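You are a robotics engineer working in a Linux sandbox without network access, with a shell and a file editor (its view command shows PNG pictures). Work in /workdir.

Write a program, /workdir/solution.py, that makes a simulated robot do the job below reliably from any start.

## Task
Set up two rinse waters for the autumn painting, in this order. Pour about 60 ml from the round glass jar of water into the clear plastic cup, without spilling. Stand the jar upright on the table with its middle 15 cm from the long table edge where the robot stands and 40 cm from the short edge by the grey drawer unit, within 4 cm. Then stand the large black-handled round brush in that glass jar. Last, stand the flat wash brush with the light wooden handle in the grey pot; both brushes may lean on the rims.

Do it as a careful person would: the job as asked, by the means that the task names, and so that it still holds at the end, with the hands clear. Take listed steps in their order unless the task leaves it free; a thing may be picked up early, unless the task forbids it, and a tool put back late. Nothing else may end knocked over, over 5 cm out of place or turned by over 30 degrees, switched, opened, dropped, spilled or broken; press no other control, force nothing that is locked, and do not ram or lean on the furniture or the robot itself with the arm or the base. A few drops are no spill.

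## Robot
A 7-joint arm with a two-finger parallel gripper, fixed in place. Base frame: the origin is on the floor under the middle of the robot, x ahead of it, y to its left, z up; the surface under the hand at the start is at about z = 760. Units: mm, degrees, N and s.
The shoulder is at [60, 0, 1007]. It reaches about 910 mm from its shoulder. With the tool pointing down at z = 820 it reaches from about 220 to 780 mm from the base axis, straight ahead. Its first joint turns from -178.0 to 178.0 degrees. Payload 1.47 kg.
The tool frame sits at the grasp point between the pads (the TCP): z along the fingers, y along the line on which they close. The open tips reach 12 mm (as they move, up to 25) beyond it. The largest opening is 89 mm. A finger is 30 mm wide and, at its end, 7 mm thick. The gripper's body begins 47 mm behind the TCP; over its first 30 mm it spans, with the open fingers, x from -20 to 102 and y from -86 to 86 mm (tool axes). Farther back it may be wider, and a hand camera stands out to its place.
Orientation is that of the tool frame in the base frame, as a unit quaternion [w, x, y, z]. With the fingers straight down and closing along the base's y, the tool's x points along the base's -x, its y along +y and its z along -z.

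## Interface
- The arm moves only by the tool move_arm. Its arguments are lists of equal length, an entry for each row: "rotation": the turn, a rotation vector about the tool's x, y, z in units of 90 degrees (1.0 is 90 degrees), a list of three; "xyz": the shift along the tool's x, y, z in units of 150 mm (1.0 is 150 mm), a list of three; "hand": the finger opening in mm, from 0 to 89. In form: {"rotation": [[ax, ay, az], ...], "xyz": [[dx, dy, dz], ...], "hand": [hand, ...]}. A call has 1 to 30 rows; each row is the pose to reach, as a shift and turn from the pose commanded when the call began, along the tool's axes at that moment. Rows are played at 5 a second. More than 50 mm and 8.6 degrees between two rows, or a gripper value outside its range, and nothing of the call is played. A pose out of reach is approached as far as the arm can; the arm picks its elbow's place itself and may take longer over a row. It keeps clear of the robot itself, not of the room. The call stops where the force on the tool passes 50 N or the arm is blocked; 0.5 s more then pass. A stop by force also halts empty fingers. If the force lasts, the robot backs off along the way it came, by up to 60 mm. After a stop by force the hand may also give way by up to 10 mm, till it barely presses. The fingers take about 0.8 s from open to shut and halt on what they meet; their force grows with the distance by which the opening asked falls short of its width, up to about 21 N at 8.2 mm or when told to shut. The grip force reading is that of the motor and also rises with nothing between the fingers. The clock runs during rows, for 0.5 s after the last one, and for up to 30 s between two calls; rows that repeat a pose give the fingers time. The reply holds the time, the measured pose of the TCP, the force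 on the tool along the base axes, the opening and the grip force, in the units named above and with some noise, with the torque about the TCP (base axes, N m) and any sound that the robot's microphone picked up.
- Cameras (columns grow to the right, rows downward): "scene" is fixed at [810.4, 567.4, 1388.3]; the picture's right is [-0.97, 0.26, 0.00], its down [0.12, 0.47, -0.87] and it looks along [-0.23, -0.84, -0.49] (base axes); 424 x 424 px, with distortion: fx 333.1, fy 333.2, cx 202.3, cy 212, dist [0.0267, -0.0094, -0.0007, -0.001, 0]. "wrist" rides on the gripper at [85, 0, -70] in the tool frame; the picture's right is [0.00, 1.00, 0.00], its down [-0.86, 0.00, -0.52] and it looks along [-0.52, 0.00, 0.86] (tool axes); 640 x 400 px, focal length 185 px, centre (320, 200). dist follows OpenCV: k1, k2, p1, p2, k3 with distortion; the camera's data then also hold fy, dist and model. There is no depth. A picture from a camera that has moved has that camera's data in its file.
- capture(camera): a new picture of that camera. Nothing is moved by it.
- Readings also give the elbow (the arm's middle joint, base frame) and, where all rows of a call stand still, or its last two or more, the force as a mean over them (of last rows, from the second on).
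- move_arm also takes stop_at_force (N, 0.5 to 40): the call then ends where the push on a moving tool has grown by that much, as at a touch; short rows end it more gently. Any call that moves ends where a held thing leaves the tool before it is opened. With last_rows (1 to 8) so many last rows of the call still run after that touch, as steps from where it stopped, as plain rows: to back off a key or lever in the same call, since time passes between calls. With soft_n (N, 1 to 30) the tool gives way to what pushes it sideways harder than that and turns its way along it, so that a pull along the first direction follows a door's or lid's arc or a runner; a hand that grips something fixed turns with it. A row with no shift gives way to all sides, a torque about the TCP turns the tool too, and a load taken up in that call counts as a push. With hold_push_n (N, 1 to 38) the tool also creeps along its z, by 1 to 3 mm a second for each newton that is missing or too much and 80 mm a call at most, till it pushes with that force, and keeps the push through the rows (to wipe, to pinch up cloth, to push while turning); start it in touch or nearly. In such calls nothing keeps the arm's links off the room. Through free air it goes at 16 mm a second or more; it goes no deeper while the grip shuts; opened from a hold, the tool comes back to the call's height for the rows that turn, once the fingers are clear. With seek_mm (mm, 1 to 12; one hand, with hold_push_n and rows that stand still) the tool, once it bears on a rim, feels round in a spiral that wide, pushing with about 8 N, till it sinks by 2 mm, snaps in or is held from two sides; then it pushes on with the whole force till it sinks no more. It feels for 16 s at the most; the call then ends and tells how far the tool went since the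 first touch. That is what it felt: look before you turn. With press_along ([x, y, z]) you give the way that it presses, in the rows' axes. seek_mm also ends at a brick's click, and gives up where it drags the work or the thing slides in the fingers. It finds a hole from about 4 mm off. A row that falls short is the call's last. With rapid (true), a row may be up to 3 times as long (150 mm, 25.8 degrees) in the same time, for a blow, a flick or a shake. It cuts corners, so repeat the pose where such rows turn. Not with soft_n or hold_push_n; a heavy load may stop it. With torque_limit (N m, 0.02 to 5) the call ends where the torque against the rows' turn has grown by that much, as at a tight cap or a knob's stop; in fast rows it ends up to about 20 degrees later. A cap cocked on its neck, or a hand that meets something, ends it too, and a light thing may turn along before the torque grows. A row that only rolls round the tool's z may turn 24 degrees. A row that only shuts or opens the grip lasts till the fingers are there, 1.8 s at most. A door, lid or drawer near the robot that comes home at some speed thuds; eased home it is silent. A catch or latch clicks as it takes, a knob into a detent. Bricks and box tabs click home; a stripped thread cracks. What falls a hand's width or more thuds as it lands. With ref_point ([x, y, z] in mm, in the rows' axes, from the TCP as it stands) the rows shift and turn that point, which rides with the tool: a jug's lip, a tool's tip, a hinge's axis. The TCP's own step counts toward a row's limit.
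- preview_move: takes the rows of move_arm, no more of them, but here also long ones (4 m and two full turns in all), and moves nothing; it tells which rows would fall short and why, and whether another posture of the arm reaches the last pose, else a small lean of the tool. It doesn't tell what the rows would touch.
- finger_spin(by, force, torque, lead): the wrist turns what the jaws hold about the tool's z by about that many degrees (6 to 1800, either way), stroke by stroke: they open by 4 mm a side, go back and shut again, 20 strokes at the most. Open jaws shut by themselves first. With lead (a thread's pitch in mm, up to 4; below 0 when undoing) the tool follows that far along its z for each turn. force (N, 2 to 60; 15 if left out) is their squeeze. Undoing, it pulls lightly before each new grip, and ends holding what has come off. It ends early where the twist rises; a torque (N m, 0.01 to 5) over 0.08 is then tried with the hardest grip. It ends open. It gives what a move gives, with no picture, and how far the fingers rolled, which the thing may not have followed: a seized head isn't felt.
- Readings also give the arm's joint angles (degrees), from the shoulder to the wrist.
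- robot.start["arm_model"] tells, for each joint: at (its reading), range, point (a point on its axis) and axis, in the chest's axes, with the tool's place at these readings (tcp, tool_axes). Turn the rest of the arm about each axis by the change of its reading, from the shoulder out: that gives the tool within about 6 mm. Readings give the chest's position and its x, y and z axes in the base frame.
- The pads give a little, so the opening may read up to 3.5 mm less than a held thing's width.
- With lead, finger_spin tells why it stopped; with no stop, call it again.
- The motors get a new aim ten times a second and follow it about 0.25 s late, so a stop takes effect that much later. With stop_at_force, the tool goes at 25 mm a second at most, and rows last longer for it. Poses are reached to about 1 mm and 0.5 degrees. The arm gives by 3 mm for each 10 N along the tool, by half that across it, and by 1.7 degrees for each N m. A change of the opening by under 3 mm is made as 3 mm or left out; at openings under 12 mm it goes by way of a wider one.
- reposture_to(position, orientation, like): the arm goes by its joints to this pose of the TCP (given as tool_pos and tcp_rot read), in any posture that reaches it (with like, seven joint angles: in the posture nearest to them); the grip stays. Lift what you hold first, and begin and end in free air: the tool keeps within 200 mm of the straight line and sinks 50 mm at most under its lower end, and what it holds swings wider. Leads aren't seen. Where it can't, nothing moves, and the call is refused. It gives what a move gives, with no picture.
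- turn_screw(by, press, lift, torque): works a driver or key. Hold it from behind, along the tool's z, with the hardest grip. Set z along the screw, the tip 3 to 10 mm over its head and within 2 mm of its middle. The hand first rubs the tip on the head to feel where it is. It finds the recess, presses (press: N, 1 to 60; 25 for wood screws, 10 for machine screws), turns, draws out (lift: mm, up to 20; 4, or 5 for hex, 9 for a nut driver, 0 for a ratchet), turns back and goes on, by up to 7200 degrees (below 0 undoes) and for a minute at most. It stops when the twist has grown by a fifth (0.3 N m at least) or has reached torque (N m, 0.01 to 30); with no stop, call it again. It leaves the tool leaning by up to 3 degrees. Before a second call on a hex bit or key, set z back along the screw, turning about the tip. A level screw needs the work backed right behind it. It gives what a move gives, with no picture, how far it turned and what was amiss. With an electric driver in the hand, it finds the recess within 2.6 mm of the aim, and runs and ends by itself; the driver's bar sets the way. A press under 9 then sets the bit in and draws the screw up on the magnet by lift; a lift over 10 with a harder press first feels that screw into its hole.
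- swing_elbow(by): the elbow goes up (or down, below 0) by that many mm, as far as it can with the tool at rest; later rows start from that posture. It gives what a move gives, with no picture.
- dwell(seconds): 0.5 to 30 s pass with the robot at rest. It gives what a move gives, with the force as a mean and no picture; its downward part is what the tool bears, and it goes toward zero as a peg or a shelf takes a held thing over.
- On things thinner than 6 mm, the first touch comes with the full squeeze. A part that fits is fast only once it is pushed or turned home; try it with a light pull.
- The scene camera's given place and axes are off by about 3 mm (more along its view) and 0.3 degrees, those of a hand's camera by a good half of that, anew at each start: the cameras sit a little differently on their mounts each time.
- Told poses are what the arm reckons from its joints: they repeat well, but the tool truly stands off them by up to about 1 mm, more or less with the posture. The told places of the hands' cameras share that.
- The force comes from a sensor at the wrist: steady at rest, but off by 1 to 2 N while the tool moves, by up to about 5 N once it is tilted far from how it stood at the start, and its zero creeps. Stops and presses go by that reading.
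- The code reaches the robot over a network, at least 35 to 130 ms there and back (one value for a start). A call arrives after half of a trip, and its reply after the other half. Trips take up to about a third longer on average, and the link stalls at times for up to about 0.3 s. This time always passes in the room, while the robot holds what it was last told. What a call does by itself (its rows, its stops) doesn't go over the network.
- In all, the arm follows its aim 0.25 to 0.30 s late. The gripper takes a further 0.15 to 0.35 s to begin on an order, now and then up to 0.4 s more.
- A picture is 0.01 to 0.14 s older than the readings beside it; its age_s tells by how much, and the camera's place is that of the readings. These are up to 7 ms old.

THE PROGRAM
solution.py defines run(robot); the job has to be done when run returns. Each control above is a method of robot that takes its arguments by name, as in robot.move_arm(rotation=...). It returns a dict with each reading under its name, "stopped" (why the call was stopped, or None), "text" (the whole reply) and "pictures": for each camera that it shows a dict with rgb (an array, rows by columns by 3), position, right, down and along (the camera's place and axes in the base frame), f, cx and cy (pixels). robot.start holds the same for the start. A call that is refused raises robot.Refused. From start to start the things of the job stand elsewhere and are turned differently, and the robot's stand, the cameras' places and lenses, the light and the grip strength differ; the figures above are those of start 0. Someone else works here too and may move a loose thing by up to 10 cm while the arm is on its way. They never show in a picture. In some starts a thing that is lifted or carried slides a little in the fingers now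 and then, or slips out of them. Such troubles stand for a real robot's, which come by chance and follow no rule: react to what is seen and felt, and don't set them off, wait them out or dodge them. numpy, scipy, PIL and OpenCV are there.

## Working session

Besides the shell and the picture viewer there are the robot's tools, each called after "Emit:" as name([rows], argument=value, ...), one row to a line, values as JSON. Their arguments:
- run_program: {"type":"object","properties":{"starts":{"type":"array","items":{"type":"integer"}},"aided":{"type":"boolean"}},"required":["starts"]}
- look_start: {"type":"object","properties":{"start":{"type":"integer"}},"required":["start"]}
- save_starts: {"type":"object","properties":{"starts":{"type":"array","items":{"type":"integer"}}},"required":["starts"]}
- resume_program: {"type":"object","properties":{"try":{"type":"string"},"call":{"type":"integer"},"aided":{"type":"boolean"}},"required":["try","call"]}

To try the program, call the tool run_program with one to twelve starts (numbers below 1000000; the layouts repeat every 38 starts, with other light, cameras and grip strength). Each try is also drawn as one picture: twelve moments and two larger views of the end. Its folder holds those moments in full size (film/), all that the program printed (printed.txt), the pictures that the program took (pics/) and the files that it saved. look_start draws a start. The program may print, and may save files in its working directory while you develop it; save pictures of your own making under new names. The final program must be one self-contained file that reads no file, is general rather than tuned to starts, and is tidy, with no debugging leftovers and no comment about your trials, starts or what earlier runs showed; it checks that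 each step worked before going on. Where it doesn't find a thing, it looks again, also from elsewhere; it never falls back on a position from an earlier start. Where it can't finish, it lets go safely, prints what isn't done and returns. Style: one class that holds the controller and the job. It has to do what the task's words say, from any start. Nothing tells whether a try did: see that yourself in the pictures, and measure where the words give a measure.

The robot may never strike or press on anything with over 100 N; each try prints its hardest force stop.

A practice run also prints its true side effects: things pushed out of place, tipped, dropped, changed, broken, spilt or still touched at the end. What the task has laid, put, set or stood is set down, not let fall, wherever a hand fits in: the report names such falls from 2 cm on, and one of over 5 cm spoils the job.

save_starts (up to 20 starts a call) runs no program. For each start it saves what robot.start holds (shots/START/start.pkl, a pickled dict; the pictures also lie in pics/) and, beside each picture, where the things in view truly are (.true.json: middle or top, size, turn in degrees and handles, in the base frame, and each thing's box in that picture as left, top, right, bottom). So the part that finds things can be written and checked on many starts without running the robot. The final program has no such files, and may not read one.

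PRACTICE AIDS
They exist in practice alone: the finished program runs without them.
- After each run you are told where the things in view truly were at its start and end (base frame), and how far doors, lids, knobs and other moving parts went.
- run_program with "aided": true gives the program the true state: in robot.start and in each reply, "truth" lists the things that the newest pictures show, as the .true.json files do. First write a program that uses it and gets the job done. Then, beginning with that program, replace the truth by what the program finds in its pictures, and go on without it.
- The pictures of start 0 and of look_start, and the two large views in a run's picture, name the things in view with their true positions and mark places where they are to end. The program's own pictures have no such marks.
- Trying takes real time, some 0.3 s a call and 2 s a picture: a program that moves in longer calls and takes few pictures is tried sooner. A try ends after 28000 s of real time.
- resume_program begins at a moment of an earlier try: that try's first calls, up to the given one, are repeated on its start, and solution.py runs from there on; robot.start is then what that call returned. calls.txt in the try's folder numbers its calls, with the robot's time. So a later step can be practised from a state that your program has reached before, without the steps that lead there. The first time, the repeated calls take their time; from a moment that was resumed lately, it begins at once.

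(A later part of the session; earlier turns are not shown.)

View /workdir/m.png

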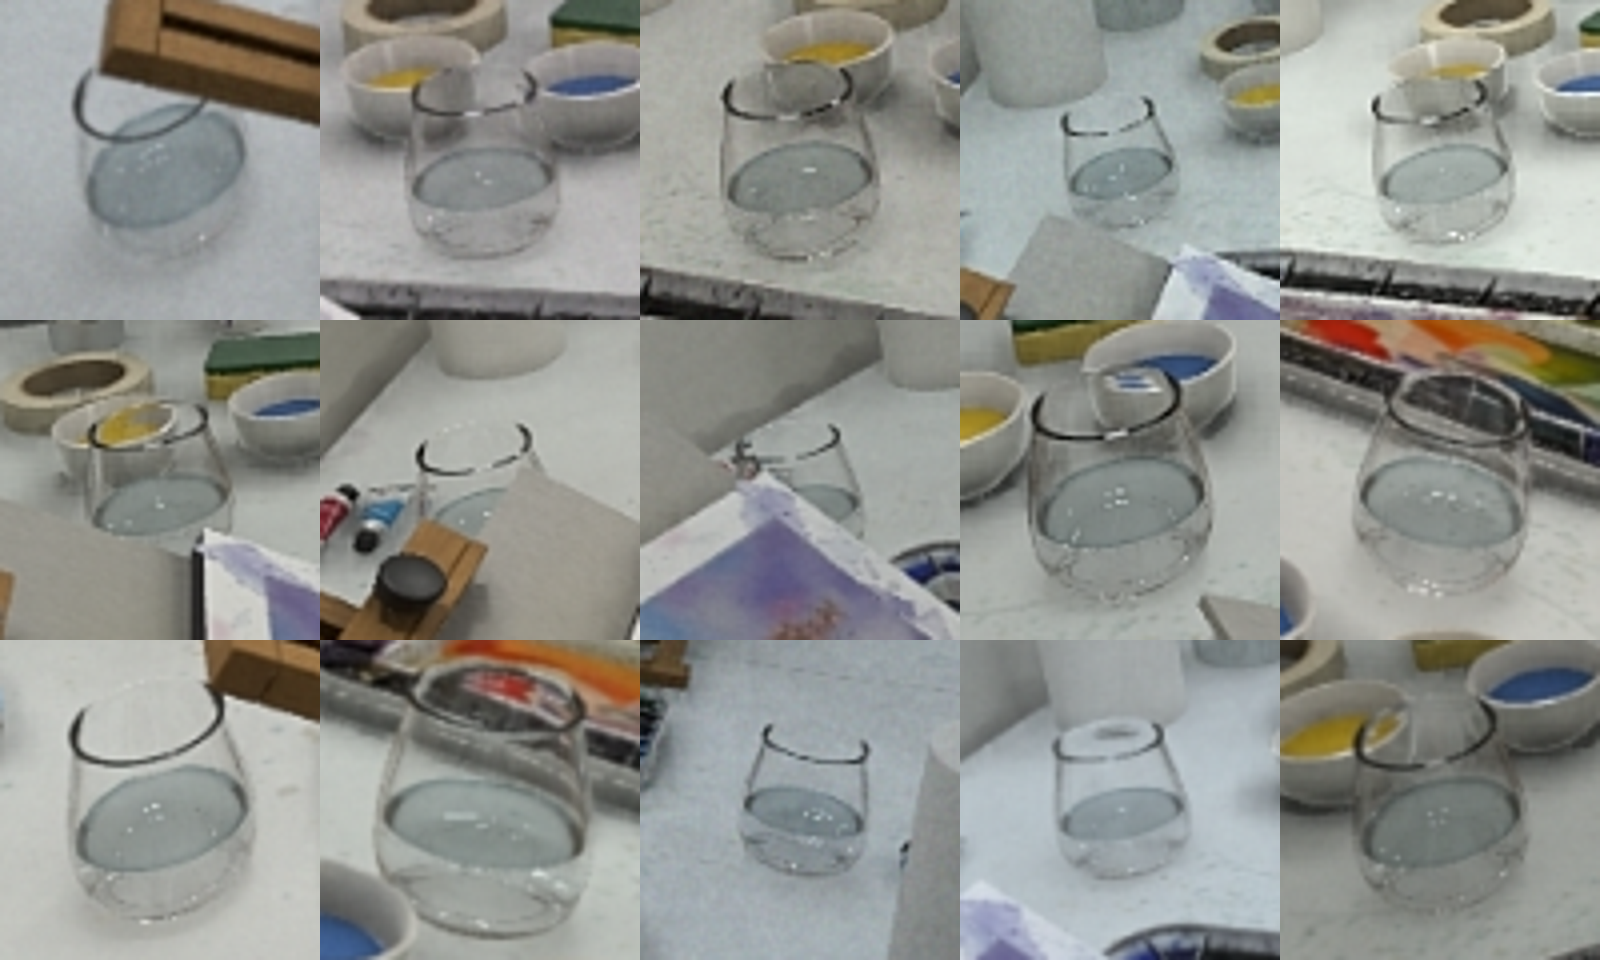

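```bash
mkdir -p /workdir/dev && cd /workdir && cat > dev/kin.py <<'EOF'
import numpy as np, pickle, json, cv2
from scipy.spatial.transform import Rotation as Rot
def unit(v): v=np.asarray(v,float); return v/np.linalg.norm(v)
def rodr(axis,a):
    return cv2.Rodrigues(np.asarray(axis,float)*a)[0]
class Arm:
    def __init__(s,start):
        m=start['arm_model']; s.at=np.array(m['at']); s.axis=np.array([unit(a) for a in m['axis']]); 
        c=np.array(start['chest position']); s.pt=np.array(m['point'])+c; s.tcp=np.array(m['tcp'])+c
        s.R=np.array(m['tool_axes']).T; s.rng=np.array(m['range'])
    def fk(s,q,full=False):
        R=np.eye(3); t=np.zeros(3); ax=[];pt=[]
        for i in range(7):
            a=R@s.axis[i]; p=R@s.pt[i]+t; ax.append(a); pt.append(p)
            Q=rodr(a,np.radians(q[i]-s.at[i])); R=Q@R; t=Q@(t-p)+p
        if full: return R@s.tcp+t,R@s.R,np.array(ax),np.array(pt)
        return R@s.tcp+t,R@s.R
    def ik(s,p,R,q0,n=100,margin=3):
        q=np.array(q0,float)
        for _ in range(n):
            P,Q,ax,pt=s.fk(q,True)
            e=np.r_[p-P,200*Rot.from_matrix(R@Q.T).as_rotvec()]
            if np.linalg.norm(e)<0.05: break
            J=np.vstack([np.cross(ax,P-pt).T,200*ax.T])
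            dq=np.degrees(J.T@np.linalg.solve(J@J.T+100*np.eye(6),e))
            dq*=min(1,15/np.abs(dq).max())
            q=np.clip(q+dq,s.rng[:,0]+margin,s.rng[:,1]-margin)
        return q,np.linalg.norm(e)
def project(pic,P):
    P=np.asarray(P,float); d=P-pic['position']
    z=d@pic['along']; x=d@pic['right']/z; y=d@pic['down']/z
    if 'dist' in pic:
        k1,k2,p1,p2,k3=pic['dist']; r2=x*x+y*y; k=1+k1*r2+k2*r2**2+k3*r2**3
        x,y=x*k+2*p1*x*y+p2*(r2+2*x*x),y*k+p1*(r2+2*y*y)+2*p2*x*y
    return np.stack([pic['cx']+pic['f']*x,pic['cy']+pic.get('fy',pic['f'])*y],-1)
def onplane(pic,uv,z):
    uv=np.asarray(uv,float)
    d=pic['along']+np.multiply.outer((uv[...,0]-pic['cx'])/pic['f'],pic['right'])+np.multiply.outer((uv[...,1]-pic['cy'])/pic['f'],pic['down'])
    return pic['position']+d*((z-pic['position'][2])/d[...,2])[...,None]
def load(s): return pickle.load(open(f'/workdir/shots/{s}/start.pkl','rb'))
def truth(s):
    th={}
    for c in ('scene','wrist'):
        for t in json.load(open(f'/workdir/shots/{s}/pics/000_{c}.true.json'))['things']: th[t['name']]=t
    return th
EOF
cd dev && python3 -c "
from kin import *
np.set_printoptions(precision=1,suppress=True,linewidth=150)
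d=load(0); a=Arm(d)
P,R,ax,pt=a.fk(np.zeros(7),True); print(P,R,ax,pt,sep='\n')
for s in range(1,5):
    e=load(s); print(e['joint angles'],a.fk(e['joint angles'])[0],e['tool_pos'],e['elbow'])
w=d['pictures']['wrist']
print(onplane(w,[[16,30.5],[600,29.5],[135,240],[583,30],[330,319]],760))
"
cat > /workdir/solution.py <<'EOF'
import numpy as np, pickle, time, os, sys
from scipy.spatial.transform import Rotation as Rot
def run(robot):
    print(os.getcwd(), sys.version, os.listdir('.'), os.path.exists('/workdir/dev/kin.py'), os.cpu_count())
    print([a for a in dir(robot) if not a.startswith('_')])
    print(robot.start.get('truth'))
    t=time.time()
    r=robot.move_arm(rotation=[[0,0,0]]*2,xyz=[[0,0,-0.1],[0,0,-0.2]],hand=[89,89]); print(time.time()-t)
    print({k:v for k,v in r.items() if k not in('pictures','truth')}, list(r['pictures']))
    t=time.time(); r=robot.dwell(seconds=2); print(time.time()-t)
    print({k:v for k,v in r.items() if k not in('pictures','truth')}, list(r['pictures']))
    t=time.time(); r=robot.capture(camera='wrist'); print(time.time()-t)
    print({k:v for k,v in r.items() if k not in('pictures','truth')}, list(r['pictures']))
    r=robot.preview_move(rotation=[[0,0,0]]*2,xyz=[[-2,0,0],[-5,0,0]],hand=[89,89]); print(r)
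    for i in range(8):
        r=robot.dwell(seconds=[0.5,1,2,4][i//2]); print(r['text'].replace('\n',' | '))
    r=robot.move_arm(rotation=[[0,0,0]]*5,xyz=[[0,0,0]]*5,hand=[89]*5); print(r['text'])
EOF
```

```text
[ -41.2   -0.  1889.2]
[[-1. -0. -0.]
 [ 0. -1.  0.]
 [-0.  0.  1.]]
[[ 0.  0.  1.]
 [ 0.  1.  0.]
 [-0.  0.  1.]
 [ 0.  1.  0.]
 [-0. -0.  1.]
 [ 0.  1.  0.]
 [-0.  0.  1.]]
[[  59.9    0.  1006.9]
 [  59.9    0.  1006.9]
 [  59.9   -0.  1299.9]
 [ 112.4   -0.  1299.9]
 [  34.8   -0.  1642.4]
 [  34.8   -0.  1642.4]
 [ -41.2   -0.1 1739.4]]
[99.3, -36.9, -57.5, 94.8, -31.5, 104.7, -141.0] [ 457.6   70.  1162.5] [457.4, 70.0, 1162.7] [128.1, -144.0, 1258.1]
[-47.9, -13.4, 22.6, 103.8, 5.2, 88.7, 154.1] [ 441.6 -148.6 1125.2] [441.5, -148.6, 1125.5] [61.2, 29.0, 1302.9]
[99.1, -37.9, -57.3, 96.9, -32.2, 103.6, -140.1] [ 457.2   71.5 1152.9] [457.3, 71.4, 1153.1] [129.2, -149.0, 1255.9]
[-46.2, -15.5, 30.0, 95.1, 7.7, 98.3, 164.0] [ 446.1  -58.4 1180.3] [446.4, -58.0, 1180.3] [55.1, 43.0, 1302.1]
[[ 192.3 -803.9  760. ]
 [ 190.7  188.2  760. ]
 [ 670.  -849.   760. ]
 [ 191.4  159.7  760. ]
 [1130.8 -245.3  760. ]]
```

Emit:
run_program(starts=[0], aided=true)

```text
start 0: the program ran to its end; ended at 25 s after 13 calls; force stops 0; side effects: none; picture: runs/003_start0/film.png
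truly, at the start (base frame, mm): glass water jar middle [943.0, 16.0, 808.0], turned 151.0 degrees; clear plastic cup middle [377.0, -277.0, 808.0], turned -123.0 degrees; painting table front top [325.0, 80.0, 760.0], turned -90.0 degrees; large round brush middle [517.0, -75.0, 766.0], turned 82.0 degrees; flat wash brush middle [580.0, -650.0, 766.0], turned 86.0 degrees; grey brush pot middle [328.0, -712.0, 820.0], turned 7.0 degrees; colour swatch panel middle [520.0, -440.0, 762.0], turned -93.0 degrees
truly, at the end (base frame, mm): glass water jar middle [943.0, 16.0, 808.0], turned 151.0 degrees; clear plastic cup middle [377.0, -277.0, 808.0], turned -123.0 degrees; painting table front top [325.0, 80.0, 760.0], turned -90.0 degrees; large round brush middle [517.0, -75.0, 766.0], turned 82.0 degrees; flat wash brush middle [580.0, -650.0, 766.0], turned 86.0 degrees; grey brush pot middle [328.0, -712.0, 820.0], turned 7.0 degrees; colour swatch panel middle [520.0, -440.0, 762.0], turned -93.0 degrees
8.8] | tcp_rot: [0.0, 0.0, 1.0, 0.001] | contact_force: [0.0, 0.1, -0.6] | mean force: [-0.03, 0.12, -0.57] | wrist_torque: [-0.01, 0.0, 0.0] | finger_gap: 88.8 | grasp_force: 0.1 | joint angles: [-32.2, -10.4, -10.1, 99.6, -1.7, 90.6, 137.8] | elbow: [54.0, -6.8, 1305.0] | chest position: [-0.1, -0.0, 1006.9] | chest axes: [[1.0, 0.0, 0.0], [0.0, 1.0, 0.0], [0.0, 0.0, 1.0]]
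t: 11.8 | tool_pos: [361.5, -289.0, 1138.8] | tcp_rot: [0.0, 0.0, 1.0, 0.001] | contact_force: [0.0, 0.1, -0.5] | mean force: [-0.03, 0.14, -0.57] | wrist_torque: [-0.02, 0.0, -0.01] | finger_gap: 88.8 | grasp_force: 0.1 | joint angles: [-32.2, -10.4, -10.1, 99.6, -1.7, 90.6, 137.8] | elbow: [54.0, -6.8, 1305.0] | chest position: [-0.1, -0.0, 1006.9] | chest axes: [[1.0, 0.0, 0.0], [0.0, 1.0, 0.0], [0.0, 0.0, 1.0]]
t: 14.3 | tool_pos: [361.5, -289.0, 1138.8] | tcp_rot: [0.0, 0.0, 1.0, 0.001] | contact_force: [0.0, 0.2, -0.5] | mean force: [-0.03, 0.12, -0.56] | wrist_torque: [-0.03, -0.01, 0.0] | finger_gap: 88.8 | grasp_force: 0.1 | joint angles: [-32.2, -10.4, -10.1, 99.6, -1.7, 90.6, 137.8] | elbow: [54.0, -6.8, 1305.0] | chest position: [-0.1, -0.0, 1006.9] | chest axes: [[1.0, 0.0, 0.0], [0.0, 1.0, 0.0], [0.0, 0.0, 1.0]]
t: 18.9 | tool_pos: [361.5, -289.0, 1138.8] | tcp_rot: [0.0, 0.0, 1.0, 0.001] | contact_force: [-0.1, 0.0, -0.5] | mean force: [-0.02, 0.11, -0.55] | wrist_torque: [0.0, -0.01, 0.0] | finger_gap: 88.8 | grasp_force: 0.0 | joint angles: [-32.2, -10.4, -10.1, 99.6, -1.7, 90.6, 137.8] | elbow: [54.0, -6.8, 1305.0] | chest position: [-0.1, -0.0, 1006.9] | chest axes: [[1.0, 0.0, 0.0], [0.0, 1.0, 0.0], [0.0, 0.0, 1.0]]
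t: 23.5 | tool_pos: [361.5, -289.0, 1138.8] | tcp_rot: [0.0, 0.0, 1.0, 0.001] | contact_force: [-0.1, 0.0, -0.6] | mean force: [0.0, 0.13, -0.55] | wrist_torque: [0.0, 0.0, 0.0] | finger_gap: 88.8 | grasp_force: 0.2 | joint angles: [-32.2, -10.4, -10.1, 99.6, -1.7, 90.6, 137.8] | elbow: [54.0, -6.8, 1305.0] | chest position: [-0.1, -0.0, 1006.9] | chest axes: [[1.0, 0.0, 0.0], [0.0, 1.0, 0.0], [0.0, 0.0, 1.0]]
t: 25.1
tool_pos: [361.5, -289.0, 1138.8]
tcp_rot: [0.0, 0.0, 1.0, 0.001]
contact_force: [0.1, 0.1, -0.6]
mean force: [0.0, 0.15, -0.55]
wrist_torque: [-0.02, 0.02, 0.0]
finger_gap: 88.8
grasp_force: 0.0
joint angles: [-32.2, -10.4, -10.1, 99.6, -1.7, 90.6, 137.8]
elbow: [54.0, -6.8, 1305.0]
joints allow a turn about the tool's z of: [40.0, -320.0]
chest position: [-0.1, -0.0, 1006.9]
chest axes: [[1.0, 0.0, 0.0], [0.0, 1.0, 0.0], [0.0, 0.0, 1.0]]
```

```bash
cd /workdir && ls -R runs/003_start0 | head -60; cat runs/003_start0/calls.txt; cut -c1-900 runs/003_start0/printed.txt | head -12
```

```text
runs/003_start0:
calls.txt
film
film.png
pics
printed.txt
solution.py

runs/003_start0/film:
00_0s.png
01_0s.png
02_6s.png
03_6s.png
04_12s.png
05_12s.png
06_19s.png
07_19s.png
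08_25s.png
09_25s.png
10_25s.png
11_25s.png

runs/003_start0/pics:
000_scene.json
000_scene.png
000_wrist.json
000_wrist.png
003_wrist.json
003_wrist.png
1 1.0 s move_arm
2 3.6 s dwell
3 3.7 s capture
4 3.8 s preview_move
5 4.9 s dwell
6 6.0 s dwell
7 7.6 s dwell
8 9.2 s dwell
9 11.8 s dwell
10 14.3 s dwell
11 18.9 s dwell
12 23.5 s dwell
13 25.1 s move_arm
/workdir/runs/003_start0 3.13.15 (main, Aug  5 2026, 12:25:43) [GCC 15.3.0] ['.link', 'solution.py', 'printed.txt', 'pics'] True 2
['Refused', 'start']
[{'name': 'glass water jar', 'centre': [943.0, 16.0, 808.0], 'size': [88.0, 86.0, 96.0], 'yaw': 151.0, 'tilt': 0, 'foot_top_z': [760.0, 856.0]}, {'name': 'clear plastic cup', 'centre': [377.0, -277.0, 808.0], 'size': [81.0, 79.0, 96.0], 'yaw': -123.0, 'tilt': 0, 'foot_top_z': [760.0, 856.0]}, {'name': 'painting table front', 'top': [325.0, 80.0, 760.0], 'size': [1600.0, 250.0], 'yaw': -90.0}, {'name': 'large round brush', 'centre': [517.0, -75.0, 766.0], 'size': [235.0, 12.0, 12.0], 'yaw': 82.0, 'tilt': 0, 'foot_top_z': [760.0, 772.0]}, {'name': 'flat wash brush', 'centre': [580.0, -650.0, 766.0], 'size': [210.0, 18.0, 12.0], 'yaw': 86.0, 'tilt': 0, 'foot_top_z': [760.0, 772.0]}, {'name': 'grey brush pot', 'centre': [328.0, -712.0, 820.0], 'size': [102.0, 100.0, 120.0], 'yaw': 7.0, 'tilt': 0, 'foot_top_z': [760.0, 880.0]}, {'name': 'colour swatch panel', 'centre': [520.0, -440.0, 762.0],
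1.259737253189087
{'stopped': None, 'text': "t: 1.0\ntool_pos: [361.5, -288.9, 1138.7]\ntcp_rot: [0.0, 0.0, 1.0, 0.001]\ncontact_force: [0.0, 0.1, -0.5]\nwrist_torque: [-0.01, 0.0, -0.01]\nfinger_gap: 88.8\ngrasp_force: 0.1\njoint angles: [-32.2, -10.4, -10.1, 99.6, -1.7, 90.6, 137.8]\nelbow: [53.0, -7.0, 1304.9]\njoints allow a turn about the tool's z of: [40.0, -320.0]\nchest position: [-0.1, -0.0, 1006.9]\nchest axes: [[1.0, 0.0, 0.0], [0.0, 1.0, 0.0], [0.0, 0.0, 1.0]]", 't': 1.0, 'tool_pos': [361.5, -288.9, 1138.7], 'tcp_rot': [0.0, 0.0, 1.0, 0.001], 'contact_force': [0.0, 0.1, -0.5], 'wrist_torque': [-0.01, 0.0, -0.01], 'finger_gap': 88.8, 'grasp_force': 0.1, 'joint angles': [-32.2, -10.4, -10.1, 99.6, -1.7, 90.6, 137.8], 'elbow': [53.0, -7.0, 1304.9], "joints allow a turn about the tool's z of": [40.0, -320.0], 'chest position': [-0.1, -0.0, 1006.9], 'chest axes': [[1.0, 0.0, 0.0], [0.0, 1.0, 0.0], 
2.2608559131622314
{'stopped': None, 'text': 't: 3.6\ntool_pos: [361.5, -289.0, 1138.8]\ntcp_rot: [0.0, 0.0, 1.0, 0.001]\ncontact_force: [0.0, 0.1, -0.4]\nmean force: [0.0, 0.14, -0.52]\nwrist_torque: [-0.01, 0.0, 0.0]\nfinger_gap: 88.8\ngrasp_force: 0.0\njoint angles: [-32.2, -10.4, -10.1, 99.6, -1.7, 90.6, 137.8]\nelbow: [54.0, -6.8, 1305.0]\nchest position: [-0.1, -0.0, 1006.9]\nchest axes: [[1.0, 0.0, 0.0], [0.0, 1.0, 0.0], [0.0, 0.0, 1.0]]', 't': 3.6, 'tool_pos': [361.5, -289.0, 1138.8], 'tcp_rot': [0.0, 0.0, 1.0, 0.001], 'contact_force': [0.0, 0.1, -0.4], 'mean force': [0.0, 0.14, -0.52], 'wrist_torque': [-0.01, 0.0, 0.0], 'finger_gap': 88.8, 'grasp_force': 0.0, 'joint angles': [-32.2, -10.4, -10.1, 99.6, -1.7, 90.6, 137.8], 'elbow': [54.0, -6.8, 1305.0], 'chest position': [-0.1, -0.0, 1006.9], 'chest axes': [[1.0, 0.0, 0.0], [0.0, 1.0, 0.0], [0.0, 0.0, 1.0]]} []
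1.1994445323944092
{'stopped': None, 'text': 'taken', 'taken': ''} ['wrist']
{'stopped': None, 'text': 'would fall short: row 1, 2 (row 1: the arm is stretched; short by 72.0 mm and 0.0 degrees; no clear posture reaches the last pose from here)', 'would fall short': 'row 1, 2 (row 1: the arm is stretched; short by 72.0 mm and 0.0 degrees; no clear posture reaches the last pose from here)', 'truth': [{'name': 'glass water jar', 'centre': [943.0, 16.0, 808.0], 'size': [88.0, 86.0, 96.0], 'yaw': 151.0, 'tilt': 0, 'foot_top_z': [760.0, 856.0]}, {'name': 'clear plastic cup', 'centre': [377.0, -277.0, 808.0], 'size': [81.0, 79.0, 96.0], 'yaw': -123.0, 'tilt': 0, 'foot_top_z': [760.0, 856.0]}, {'name': 'painting table front', 'top': [325.0, 80.0, 760.0], 'size': [1600.0, 250.0], 'yaw': -90.0}, {'name': 'large round brush', 'centre': [517.0, -75.0, 766.0], 'size': [235.0, 12.0, 12.0], 'yaw': 82.0, 'tilt': 0, 'foot_top_z': [760.0, 772.0]}, {'name': 'flat wash brush', 'cen
t: 4.9 | tool_pos: [361.5, -289.0, 1138.8] | tcp_rot: [0.0, 0.0, 1.0, 0.001] | contact_force: [-0.1, 0.2, -0.6] | mean force: [-0.02, 0.13, -0.54] | wrist_torque: [-0.03, 0.0, -0.01] | finger_gap: 88.8 | grasp_force: 0.1 | joint angles: [-32.2, -10.4, -10.1, 99.6, -1.7, 90.6, 137.8] | elbow: [54.0, -6.8, 1305.0] | chest position: [-0.1, -0.0, 1006.9] | chest axes: [[1.0, 0.0, 0.0], [0.0, 1.0, 0.0], [0.0, 0.0, 1.0]]
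t: 6.0 | tool_pos: [361.5, -289.0, 1138.8] | tcp_rot: [0.0, 0.0, 1.0, 0.001] | contact_force: [0.0, 0.0, -0.5] | mean force: [-0.04, 0.12, -0.54] | wrist_torque: [0.0, 0.0, 0.0] | finger_gap: 88.8 | grasp_force: 0.0 | joint angles: [-32.2, -10.4, -10.1, 99.6, -1.7, 90.6, 137.8] | elbow: [54.0, -6.8, 1305.0] | chest position: [-0.1, -0.0, 1006.9] | chest axes: [[1.0, 0.0, 0.0], [0.0, 1.0, 0.0], [0.0, 0.0, 1.0]]
```

```bash
cd /workdir && cat > dev/base.py <<'EOF'
import numpy as np, time, pickle
from scipy.spatial.transform import Rotation as Rot, Slerp
from kin import *
np.set_printoptions(precision=1,suppress=True,linewidth=160)
def frame(yaw,pitch,roll=0):
    """tool z: heading yaw, pitch below the horizon; camera on top at roll 0"""
    y,p=np.radians([yaw,pitch])
    z=np.array([np.cos(y)*np.cos(p),np.sin(y)*np.cos(p),-np.sin(p)])
    x=np.array([np.cos(y)*np.sin(p),np.sin(y)*np.sin(p),np.cos(p)])
    return np.c_[x,np.cross(z,x),z]@rodr([0,0,1],np.radians(roll))
class Ctl:
    def __init__(s,robot):
        s.robot=robot; s.hand=89; s.take(robot.start); s.arm=Arm(load(0))
    def take(s,r):
        s.r=r
        if 'tool_pos' in r:
            s.p=np.array(r['tool_pos']); w,x,y,z=r['tcp_rot']; s.R=Rot.from_quat([x,y,z,w]).as_matrix(); s.q=np.array(r['joint angles'])
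        if r.get('truth'):
            s.truth=getattr(s,'truth',{}); s.truth.update({t['name']:t for t in r['truth']})
        return r
    def say(s,tag=''):
        r=s.r; print(tag,'t',r['t'],'p',s.p,'q',s.q,'el',r['elbow'],'F',r.get('mean force',r['contact_force']),'T',r['wrist_torque'],'gap',r['finger_gap'],r['grasp_force'],r['stopped'] or '', r.get('sound',''))
    def play(s,poses,hand=None,**kw):
        if hand is not None: s.hand=hand
        for i in range(0,len(poses),30):
            ch=poses[i:i+30]
            rot=[(Rot.from_matrix(s.R.T@R).as_rotvec()/(np.pi/2)).tolist() for p,R in ch]
            xyz=[(s.R.T@(p-s.p)/150).tolist() for p,R in ch]
            r=s.take(s.robot.move_arm(rotation=rot,xyz=xyz,hand=[s.hand]*len(ch),**kw))
            if r['stopped']: break
        return r
    def line(s,p0,R0,p,R,step=40,turn=7.5,ease=False):
        rv=Rot.from_matrix(R0.T@R).as_rotvec()
        n=int(np.ceil(max(np.linalg.norm(p-p0)/step,np.degrees(np.linalg.norm(rv))/turn,1)*(1.5 if ease else 1)))
        ts=np.arange(1,n+1)/n
        if ease: ts=ts*ts*(3-2*ts)
        return [(p0+(p-p0)*t,R0@Rot.from_rotvec(rv*t).as_matrix()) for t in ts]
    def go(s,p=None,R=None,hand=None,step=40,turn=7.5,ease=False,**kw):
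        p=s.p if p is None else np.array(p,float); R=s.R if R is None else R
        return s.play(s.line(s.p,s.R,p,R,step,turn,ease),hand,**kw)
    def grip(s,h): return s.play([(s.p,s.R)],h)
    def repost(s,p,R,like=None):
        x,y,z,w=Rot.from_matrix(R).as_quat(); kw={} if like is None else dict(like=[float(v) for v in like])
        return s.take(s.robot.reposture_to(position=[float(v) for v in p],orientation=[w,x,y,z],**kw))
    def dwell(s,t): return s.take(s.robot.dwell(seconds=t))
    def cap(s,c='wrist'):
        r=s.robot.capture(camera=c)
        if r.get('truth'): s.truth.update({t['name']:t for t in r['truth']})
        return r['pictures'][c]
EOF
cat > solution.py <<'EOF'
import sys; sys.path.insert(0,'/workdir/dev')
from base import *
def run(robot):
    c=Ctl(robot); c.say()
    c.repost([400,-200,1150],frame(0,60),like=[-30,-10,0,100,0,60,0]); c.say(); c.cap(); c.cap('scene')
    for p,y,pi in [((450,-500,1130),-10,60),((450,-650,1100),-60,50),((600,-400,1120),0,50),((700,-250,1100),10,40),((760,-150,1000),20,30),((850,-130,1000),50,40),((700,-200,950),70,30),((450,-200,950),60,30),((450,-100,1150),30,50),((600,50,1200),0,55),((750,0,1130),0,45),((500,-100,1100),0,70)]:
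        c.go(p,frame(y,pi)); c.say(); c.cap(); 
        if p[0]>740: c.cap('scene')
    for t in c.truth.values(): print(t)
EOF
```

```text
(no output)
```

Emit:
run_program(starts=[0], aided=true)

```text
start 0: the program ran to its end; ended at 29 s after 30 calls; force stops 0; side effects: none; picture: runs/004_start0/film.png
truly, at the start (base frame, mm): glass water jar middle [943.0, 16.0, 808.0], turned 151.0 degrees; clear plastic cup middle [377.0, -277.0, 808.0], turned -123.0 degrees; painting table front top [325.0, 80.0, 760.0], turned -90.0 degrees; large round brush middle [517.0, -75.0, 766.0], turned 82.0 degrees; flat wash brush middle [580.0, -650.0, 766.0], turned 86.0 degrees; grey brush pot middle [328.0, -712.0, 820.0], turned 7.0 degrees; colour swatch panel middle [520.0, -440.0, 762.0], turned -93.0 degrees
truly, at the end (base frame, mm): glass water jar middle [943.0, 16.0, 808.0], turned 151.0 degrees; clear plastic cup middle [377.0, -277.0, 808.0], turned -123.0 degrees; painting table front top [325.0, 80.0, 760.0], turned -90.0 degrees; large round brush middle [517.0, -75.0, 766.0], turned 82.0 degrees; flat wash brush middle [580.0, -650.0, 766.0], turned 86.0 degrees; grey brush pot middle [328.0, -712.0, 820.0], turned 7.0 degrees; mixing tray middle [682.0, -103.0, 771.0], turned -91.0 degrees; paint palette middle [688.0, -106.0, 771.0], turned -91.0 degrees; easel frame middle [654.0, 184.0, 887.0], turned to 33.2 degrees (shut 33.0, open 60.0); autumn painting middle [648.0, 197.0, 898.0], turned -90.0 degrees; easel top clamp middle [806.0, 182.0, 1006.0], slid to -0.0 (shut 0.0, open 85.0); grey drawing board middle [678.0, 251.0, 908.0], turned -90.0 degrees
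truly, parts that move: water spray bottle trigger turns from 0 (shut) to 20 (open) degrees: -0 at the start, -0 to -0 on the way, -0 at the end; easel top clamp slides from 0 (shut) to 85 (open) mm: -0 at the start, -0 to -0 on the way, -0 at the end; easel frame turns from 33 (shut) to 60 (open) degrees: 33.2 at the start, 33.2 to 33.2 on the way, 33.2 at the end; easel prop turns from 0 (shut) to -30 (open) degrees: 0.2 at the start, 0.2 to 0.2 on the way, 0.2 at the end
0]}
{'name': 'blue wash dish', 'centre': [690.0, -450.0, 781.0], 'size': [88.0, 86.0, 43.0], 'yaw': -90.0, 'tilt': 0, 'foot_top_z': [760.0, 803.0]}
{'name': 'sponge', 'centre': [700.0, -580.0, 776.0], 'corners': [[749.0, -558.0, 763.0], [661.0, -543.0, 763.0], [651.0, -602.0, 777.0], [739.0, -617.0, 789.0]], 'top_z': 792.0}
{'name': 'water spray bottle', 'centre': [720.0, -730.0, 872.0], 'size': [99.0, 52.0, 225.0], 'yaw': -70.0, 'tilt': 0, 'foot_top_z': [760.0, 985.0]}
{'name': 'yellow wash dish', 'centre': [810.0, -450.0, 781.0], 'size': [88.0, 86.0, 43.0], 'yaw': -90.0, 'tilt': 0, 'foot_top_z': [760.0, 803.0]}
{'name': 'paint palette', 'centre': [688.0, -106.0, 771.0], 'size': [200.0, 309.0, 22.0], 'yaw': -91.0, 'tilt': 0, 'foot_top_z': [760.0, 782.0]}
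{'name': 'mixing tray', 'centre': [682.0, -103.0, 771.0], 'size': [122.0, 220.0, 16.0], 'yaw': -91.0, 'tilt': 0, 'foot_top_z': [763.0, 779.0]}
{'name': 'easel top clamp', 'centre': [806.0, 182.0, 1006.0], 'handles': [[796.0, 182.0, 1025.0]], 'moves': 'slides', 'axis': [0.84, 0.0, 0.55], 'now': -0.0, 'shut_open': [0.0, 85.0]}
{'name': 'lid', 'centre': [1036.0, -230.0, 770.0], 'size': [14.0, 14.0, 11.0], 'yaw': -170.0, 'tilt': 87, 'foot_top_z': [763.0, 778.0]}
{'name': 'easel frame', 'centre': [654.0, 184.0, 887.0], 'handles': [[890.0, 182.0, 1035.0]], 'moves': 'turns', 'axis': [0.0, -1.0, 0.0], 'pivot': [534.0, 190.0, 801.0], 'now': 33.2, 'shut_open': [33.0, 60.0]}
{'name': 'easel prop', 'centre': [764.0, 182.0, 820.0], 'moves': 'turns', 'axis': [0.0, -1.0, 0.0], 'pivot': [715.0, 182.0, 901.0], 'now': 0.2, 'shut_open': [0.0, -30.0]}
{'name': 'autumn painting', 'centre': [648.0, 197.0, 898.0], 'size': [305.0, 224.0, 12.0], 'yaw': -90.0, 'tilt': 33, 'foot_top_z': [831.0, 964.0]}
{'name': 'cerulean paint tube', 'centre': [1043.0, -269.0, 768.0], 'size': [31.0, 19.0, 84.0], 'yaw': -170.0, 'tilt': 87, 'foot_top_z': [756.0, 780.0]}
{'name': 'sap green paint tube', 'centre': [1087.0, -132.0, 768.0], 'size': [31.0, 19.0, 84.0], 'yaw': 10.0, 'tilt': 87, 'foot_top_z': [756.0, 780.0]}
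{'name': 'crimson paint tube', 'centre': [1081.0, -252.0, 768.0], 'size': [31.0, 19.0, 84.0], 'yaw': -6.0, 'tilt': 87, 'foot_top_z': [756.0, 780.0]}
{'name': 'grey drawing board', 'centre': [678.0, 251.0, 908.0], 'size': [406.0, 305.0, 4.0], 'yaw': -90.0, 'tilt': 33, 'foot_top_z': [823.0, 993.0]}
{'name': 'table easel', 'centre': [680.0, 175.0, 784.0], 'size': [258.0, 340.0, 47.0], 'yaw': -90.0, 'tilt': 0, 'foot_top_z': [760.0, 807.0]}
```

```bash
cd /workdir && head -14 runs/004_start0/printed.txt; cat > dev/mont.py <<'EOF'
import sys,glob
from PIL import Image, ImageDraw
def mont(files,cols,out='/workdir/m.png',scale=1,crop=None):
    ims=[Image.open(f).convert('RGB') for f in files]
    if crop: ims=[i.crop(crop) for i in ims]
    w=int(max(i.width for i in ims)*scale);h=int(max(i.height for i in ims)*scale)
    W=Image.new('RGB',(w*cols,h*((len(ims)+cols-1)//cols)))
    for k,(i,f) in enumerate(zip(ims,files)):
        i=i.resize((int(i.width*scale),int(i.height*scale)),Image.BICUBIC); ImageDraw.Draw(i).text((3,3),f.split('/')[-1],fill=(255,0,0))
        W.paste(i,(w*(k%cols),h*(k//cols)))
    W.save(out)
if __name__=='__main__':
    mont(sys.argv[3:],int(sys.argv[1]),scale=float(sys.argv[2]))
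EOF
python3 dev/mont.py 3 1 $(ls runs/004_start0/pics/*wrist.png | tail -12)
```

```text
 t 0.0 p [ 361.4 -289.1 1108.9] q [-32.3 -11.4 -10.1 105.6  -1.9  85.7 138. ] el [49.0, -3.9, 1303.9] F [0.0, 0.0, 0.0] T [0.0, 0.0, 0.0] gap 88.8 0.1  
 t 4.1 p [ 399.9 -199.8 1150. ] q [ -6.7 -38.8 -22.9 128.3  -0.5  61.2 -28.3] el [-87.0, -3.0, 1266.0] F [0.0, -0.5, -1.3] T [0.07, -0.11, 0.04] gap 88.8 0.1  
 t 6.7 p [ 449.9 -500.8 1129.1] q [-18.5  23.5 -55.2  77.8  46.3  74.9 -66.1] el [183.0, -87.1, 1263.9] F [-0.1, 0.0, -1.7] T [0.0, -0.15, 0.02] gap 88.8 0.0  
 t 9.0 p [ 449.9 -649.9 1099.9] q [-22.5  43.4 -60.6  68.9  51.   49.6 -22.5] el [246.1, -127.0, 1202.1] F [-0.1, 0.1, -2.4] T [-0.21, -0.15, 0.0] gap 88.8 0.1  
 t 11.7 p [ 600.5 -398.5 1119.4] q [ -6.4  22.4 -48.1  83.3  53.6  61.2 -67.3] el [199.0, -55.2, 1264.9] F [0.7, -0.1, -1.7] T [0.02, -0.08, 0.01] gap 88.8 0.0  
 t 13.4 p [ 699.6 -251.1 1099.8] q [  4.1  18.7 -38.   92.5  61.8  45.9 -73.1] el [194.9, -22.9, 1270.9] F [1.1, -0.9, -1.5] T [0.12, -0.07, 0.11] gap 88.8 0.0  
 t 14.9 p [ 760.6 -151.  1000.5] q [   3.9   27.5  -27.3   96.1   92.1   41.  -103.2] el [237.8, -12.0, 1244.8] F [1.4, -0.6, -2.1] T [0.13, -0.14, 0.13] gap 88.8 0.1  
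 t 16.8 p [ 841.3 -130.6  999. ] q [-15.3  65.8 -25.   28.1  72.5  76.8 -81.4] el [331.0, -97.0, 1084.0] F [1.8, -0.6, -0.9] T [0.13, 0.13, 0.2] gap 88.8 0.1  
 t 18.8 p [ 700.5 -199.2  950.6] q [ -26.3   57.8  -21.9   50.4   73.5  101.6 -115.2] el [297.1, -138.9, 1122.2] F [2.0, -0.6, -0.4] T [0.08, 0.14, 0.27] gap 88.8 0.1  
 t 21.0 p [ 449.3 -200.5  949.4] q [ -20.1   13.4  -35.7  119.1   57.8   91.5 -139.2] el [152.0, -66.0, 1281.9] F [2.2, -0.2, -0.6] T [0.08, 0.14, 0.26] gap 88.8 0.0  
 t 23.0 p [ 451.  -100.3 1150. ] q [-18.9 -32.7  -9.2 128.7  31.3  63.9 -66.6] el [-51.1, 29.1, 1282.0] F [1.3, -0.2, -1.3] T [0.1, 0.04, 0.08] gap 88.8 0.1  
 t 25.1 p [ 599.7   49.8 1201. ] q [-28.5 -13.9  30.  105.4   7.3  51.6   0.3] el [49.0, 36.1, 1302.0] F [0.4, -0.4, -1.3] T [0.05, -0.06, 0.03] gap 88.8 0.2  
 t 26.8 p [ 749.5    2.2 1130.7] q [-26.7  13.6  29.8  95.7 -14.   28.    9. ] el [172.8, -28.1, 1281.1] F [0.5, 0.4, -1.9] T [-0.01, -0.14, -0.01] gap 88.8 0.1  
 t 29.0 p [ 499.8 -101.3 1099.2] q [-39.  -22.1  19.6 122.1  16.2  60.3 -25.4] el [21.0, 54.2, 1297.0] F [0.2, -0.3, -1.0] T [0.05, -0.01, 0.03] gap 88.8 0.1  
```

View /workdir/m.png

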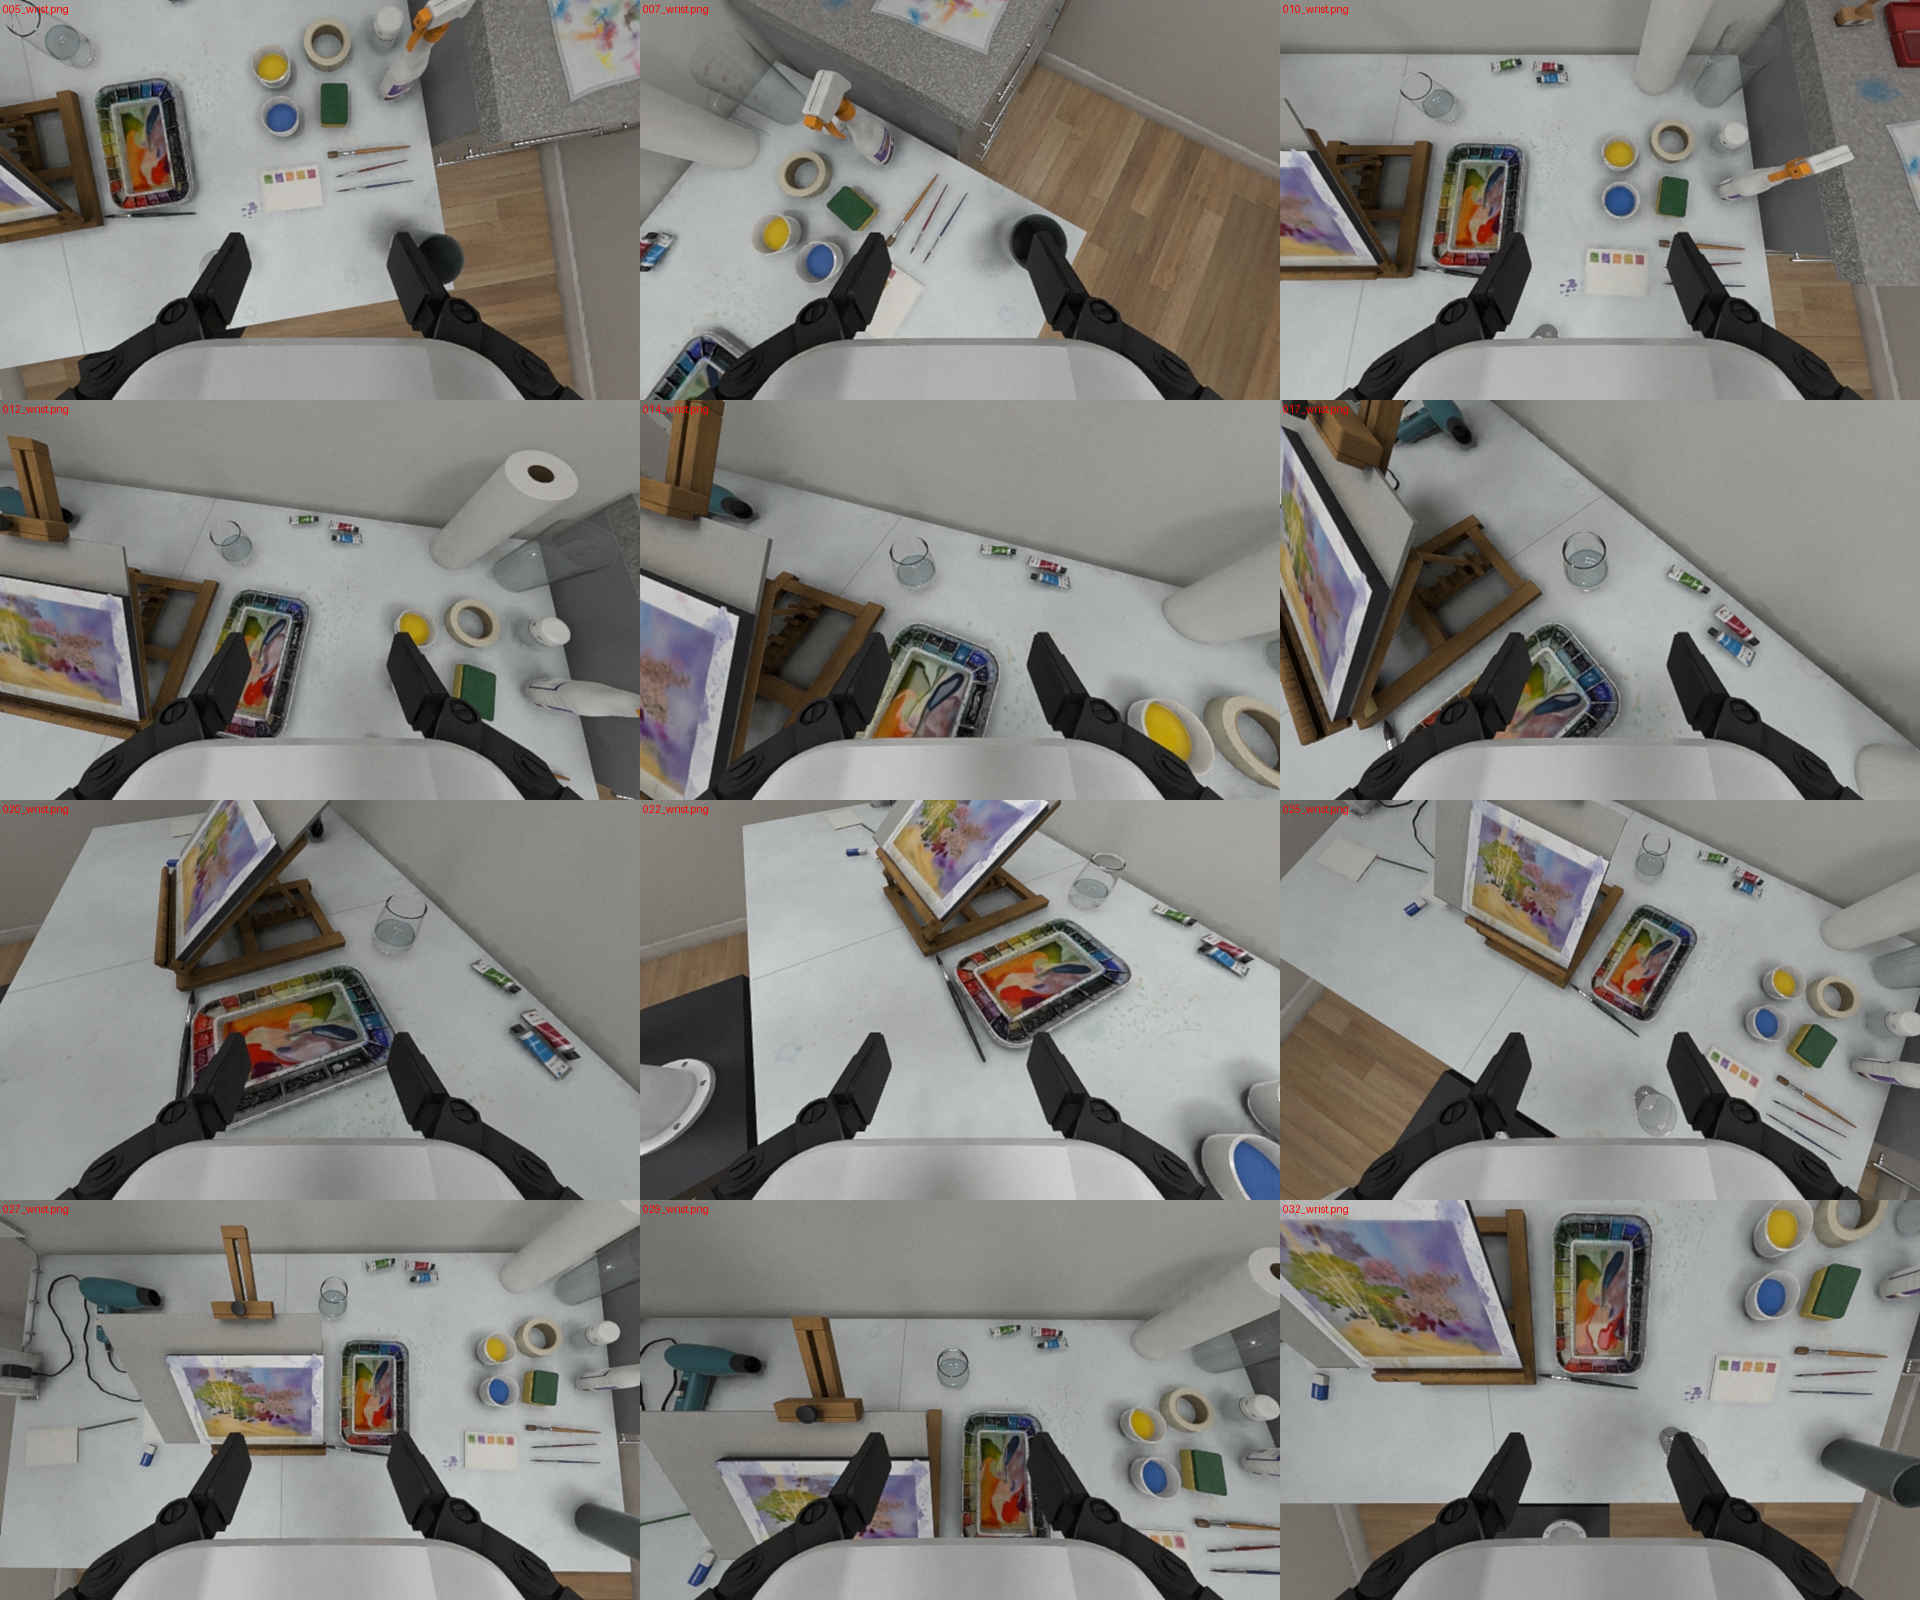

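View /workdir/runs/004_start0/film.png

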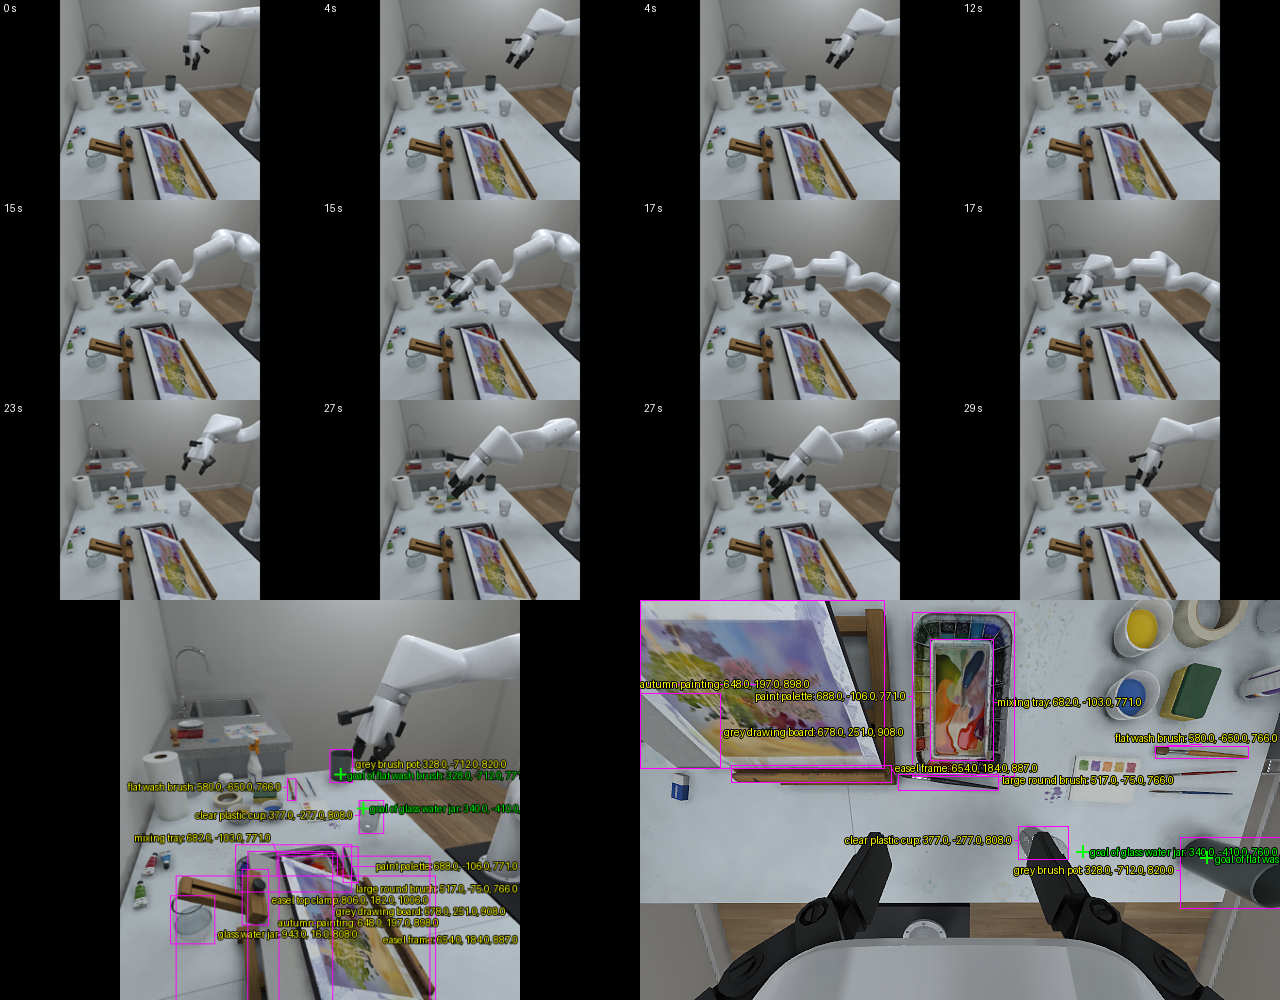

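```bash
cd /workdir && cat > solution.py <<'EOF'
import sys; sys.path.insert(0,'/workdir/dev')
from base import *
def run(robot):
    c=Ctl(robot); c.say()
    J=np.array(c.truth['glass water jar']['centre']); C=np.array(c.truth['clear plastic cup']['centre'])
    def jar(): t=c.truth['glass water jar']; print('   jar',t['centre'],t['tilt'],{k:v for k,v in t.items() if k not in('name','centre','size','yaw','tilt','foot_top_z')}, 'in tool',c.R.T@(np.array(t['centre'])-c.p))
    c.repost([500,-200,1100],frame(0,60),like=[-30,-10,0,100,0,60,0]); c.say()
    p0=c.p.copy()
    for d in [(0,0,30),(0,0,-30),(30,0,0),(-30,0,0),(0,30,0),(0,0,30)]:
        c.go(p0+d); c.dwell(1); c.say('at %s'%(d,)); c.go(p0); c.dwell(1); c.say('back')
    yaw=np.degrees(np.arctan2(J[1],J[0]-60)); R=frame(yaw,30); G=np.array([J[0],J[1],760+72])
    c.go(G-R[:,2]*130,R); c.say('pre'); c.cap()
    c.go(G-R[:,2]*60,R,step=20); c.say('pre'); c.cap()
    c.go(G,R,step=15); c.say('at'); c.cap(); c.dwell(1); c.say('empty')
    c.grip(0); c.say('grip'); c.cap(); jar()
    c.go(G+[0,0,30],R,step=10); c.dwell(1); c.say('lift'); c.cap(); jar()
    c.go(G+[0,0,120],R,step=20,ease=True); c.dwell(1); c.say('lift'); 
    hd=np.radians(70); h=np.array([np.cos(hd),np.sin(hd),0]); R0=frame(70,30); ax=np.cross([0,0,1],h)
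    lip=np.array([C[0],C[1],856+35])-h*12
    def pose(th):
        Q=rodr(ax,np.radians(th)); return lip-Q@(h*33+[0,0,24])+[0,0,max(0,60-th)*1.2],Q@R0
    c.go(*pose(0),step=30,turn=5,ease=True); c.dwell(1); c.say('0'); c.cap(); c.cap('scene'); jar()
    last=0
    for th in [30,50,55,60,63,66,69,72,75,78,50,0]:
        n=int(abs(th-last)/3)+1
        c.play([pose(t) for t in np.linspace(last,th,n+1)[1:]]); last=th
        for k in range(3 if th>50 else 1): c.dwell(1); c.say('th %d'%th)
        c.cap(); jar()
        if th in(72,0): c.cap('scene')
    print(c.truth)
EOF
```

```text
(no output)
```

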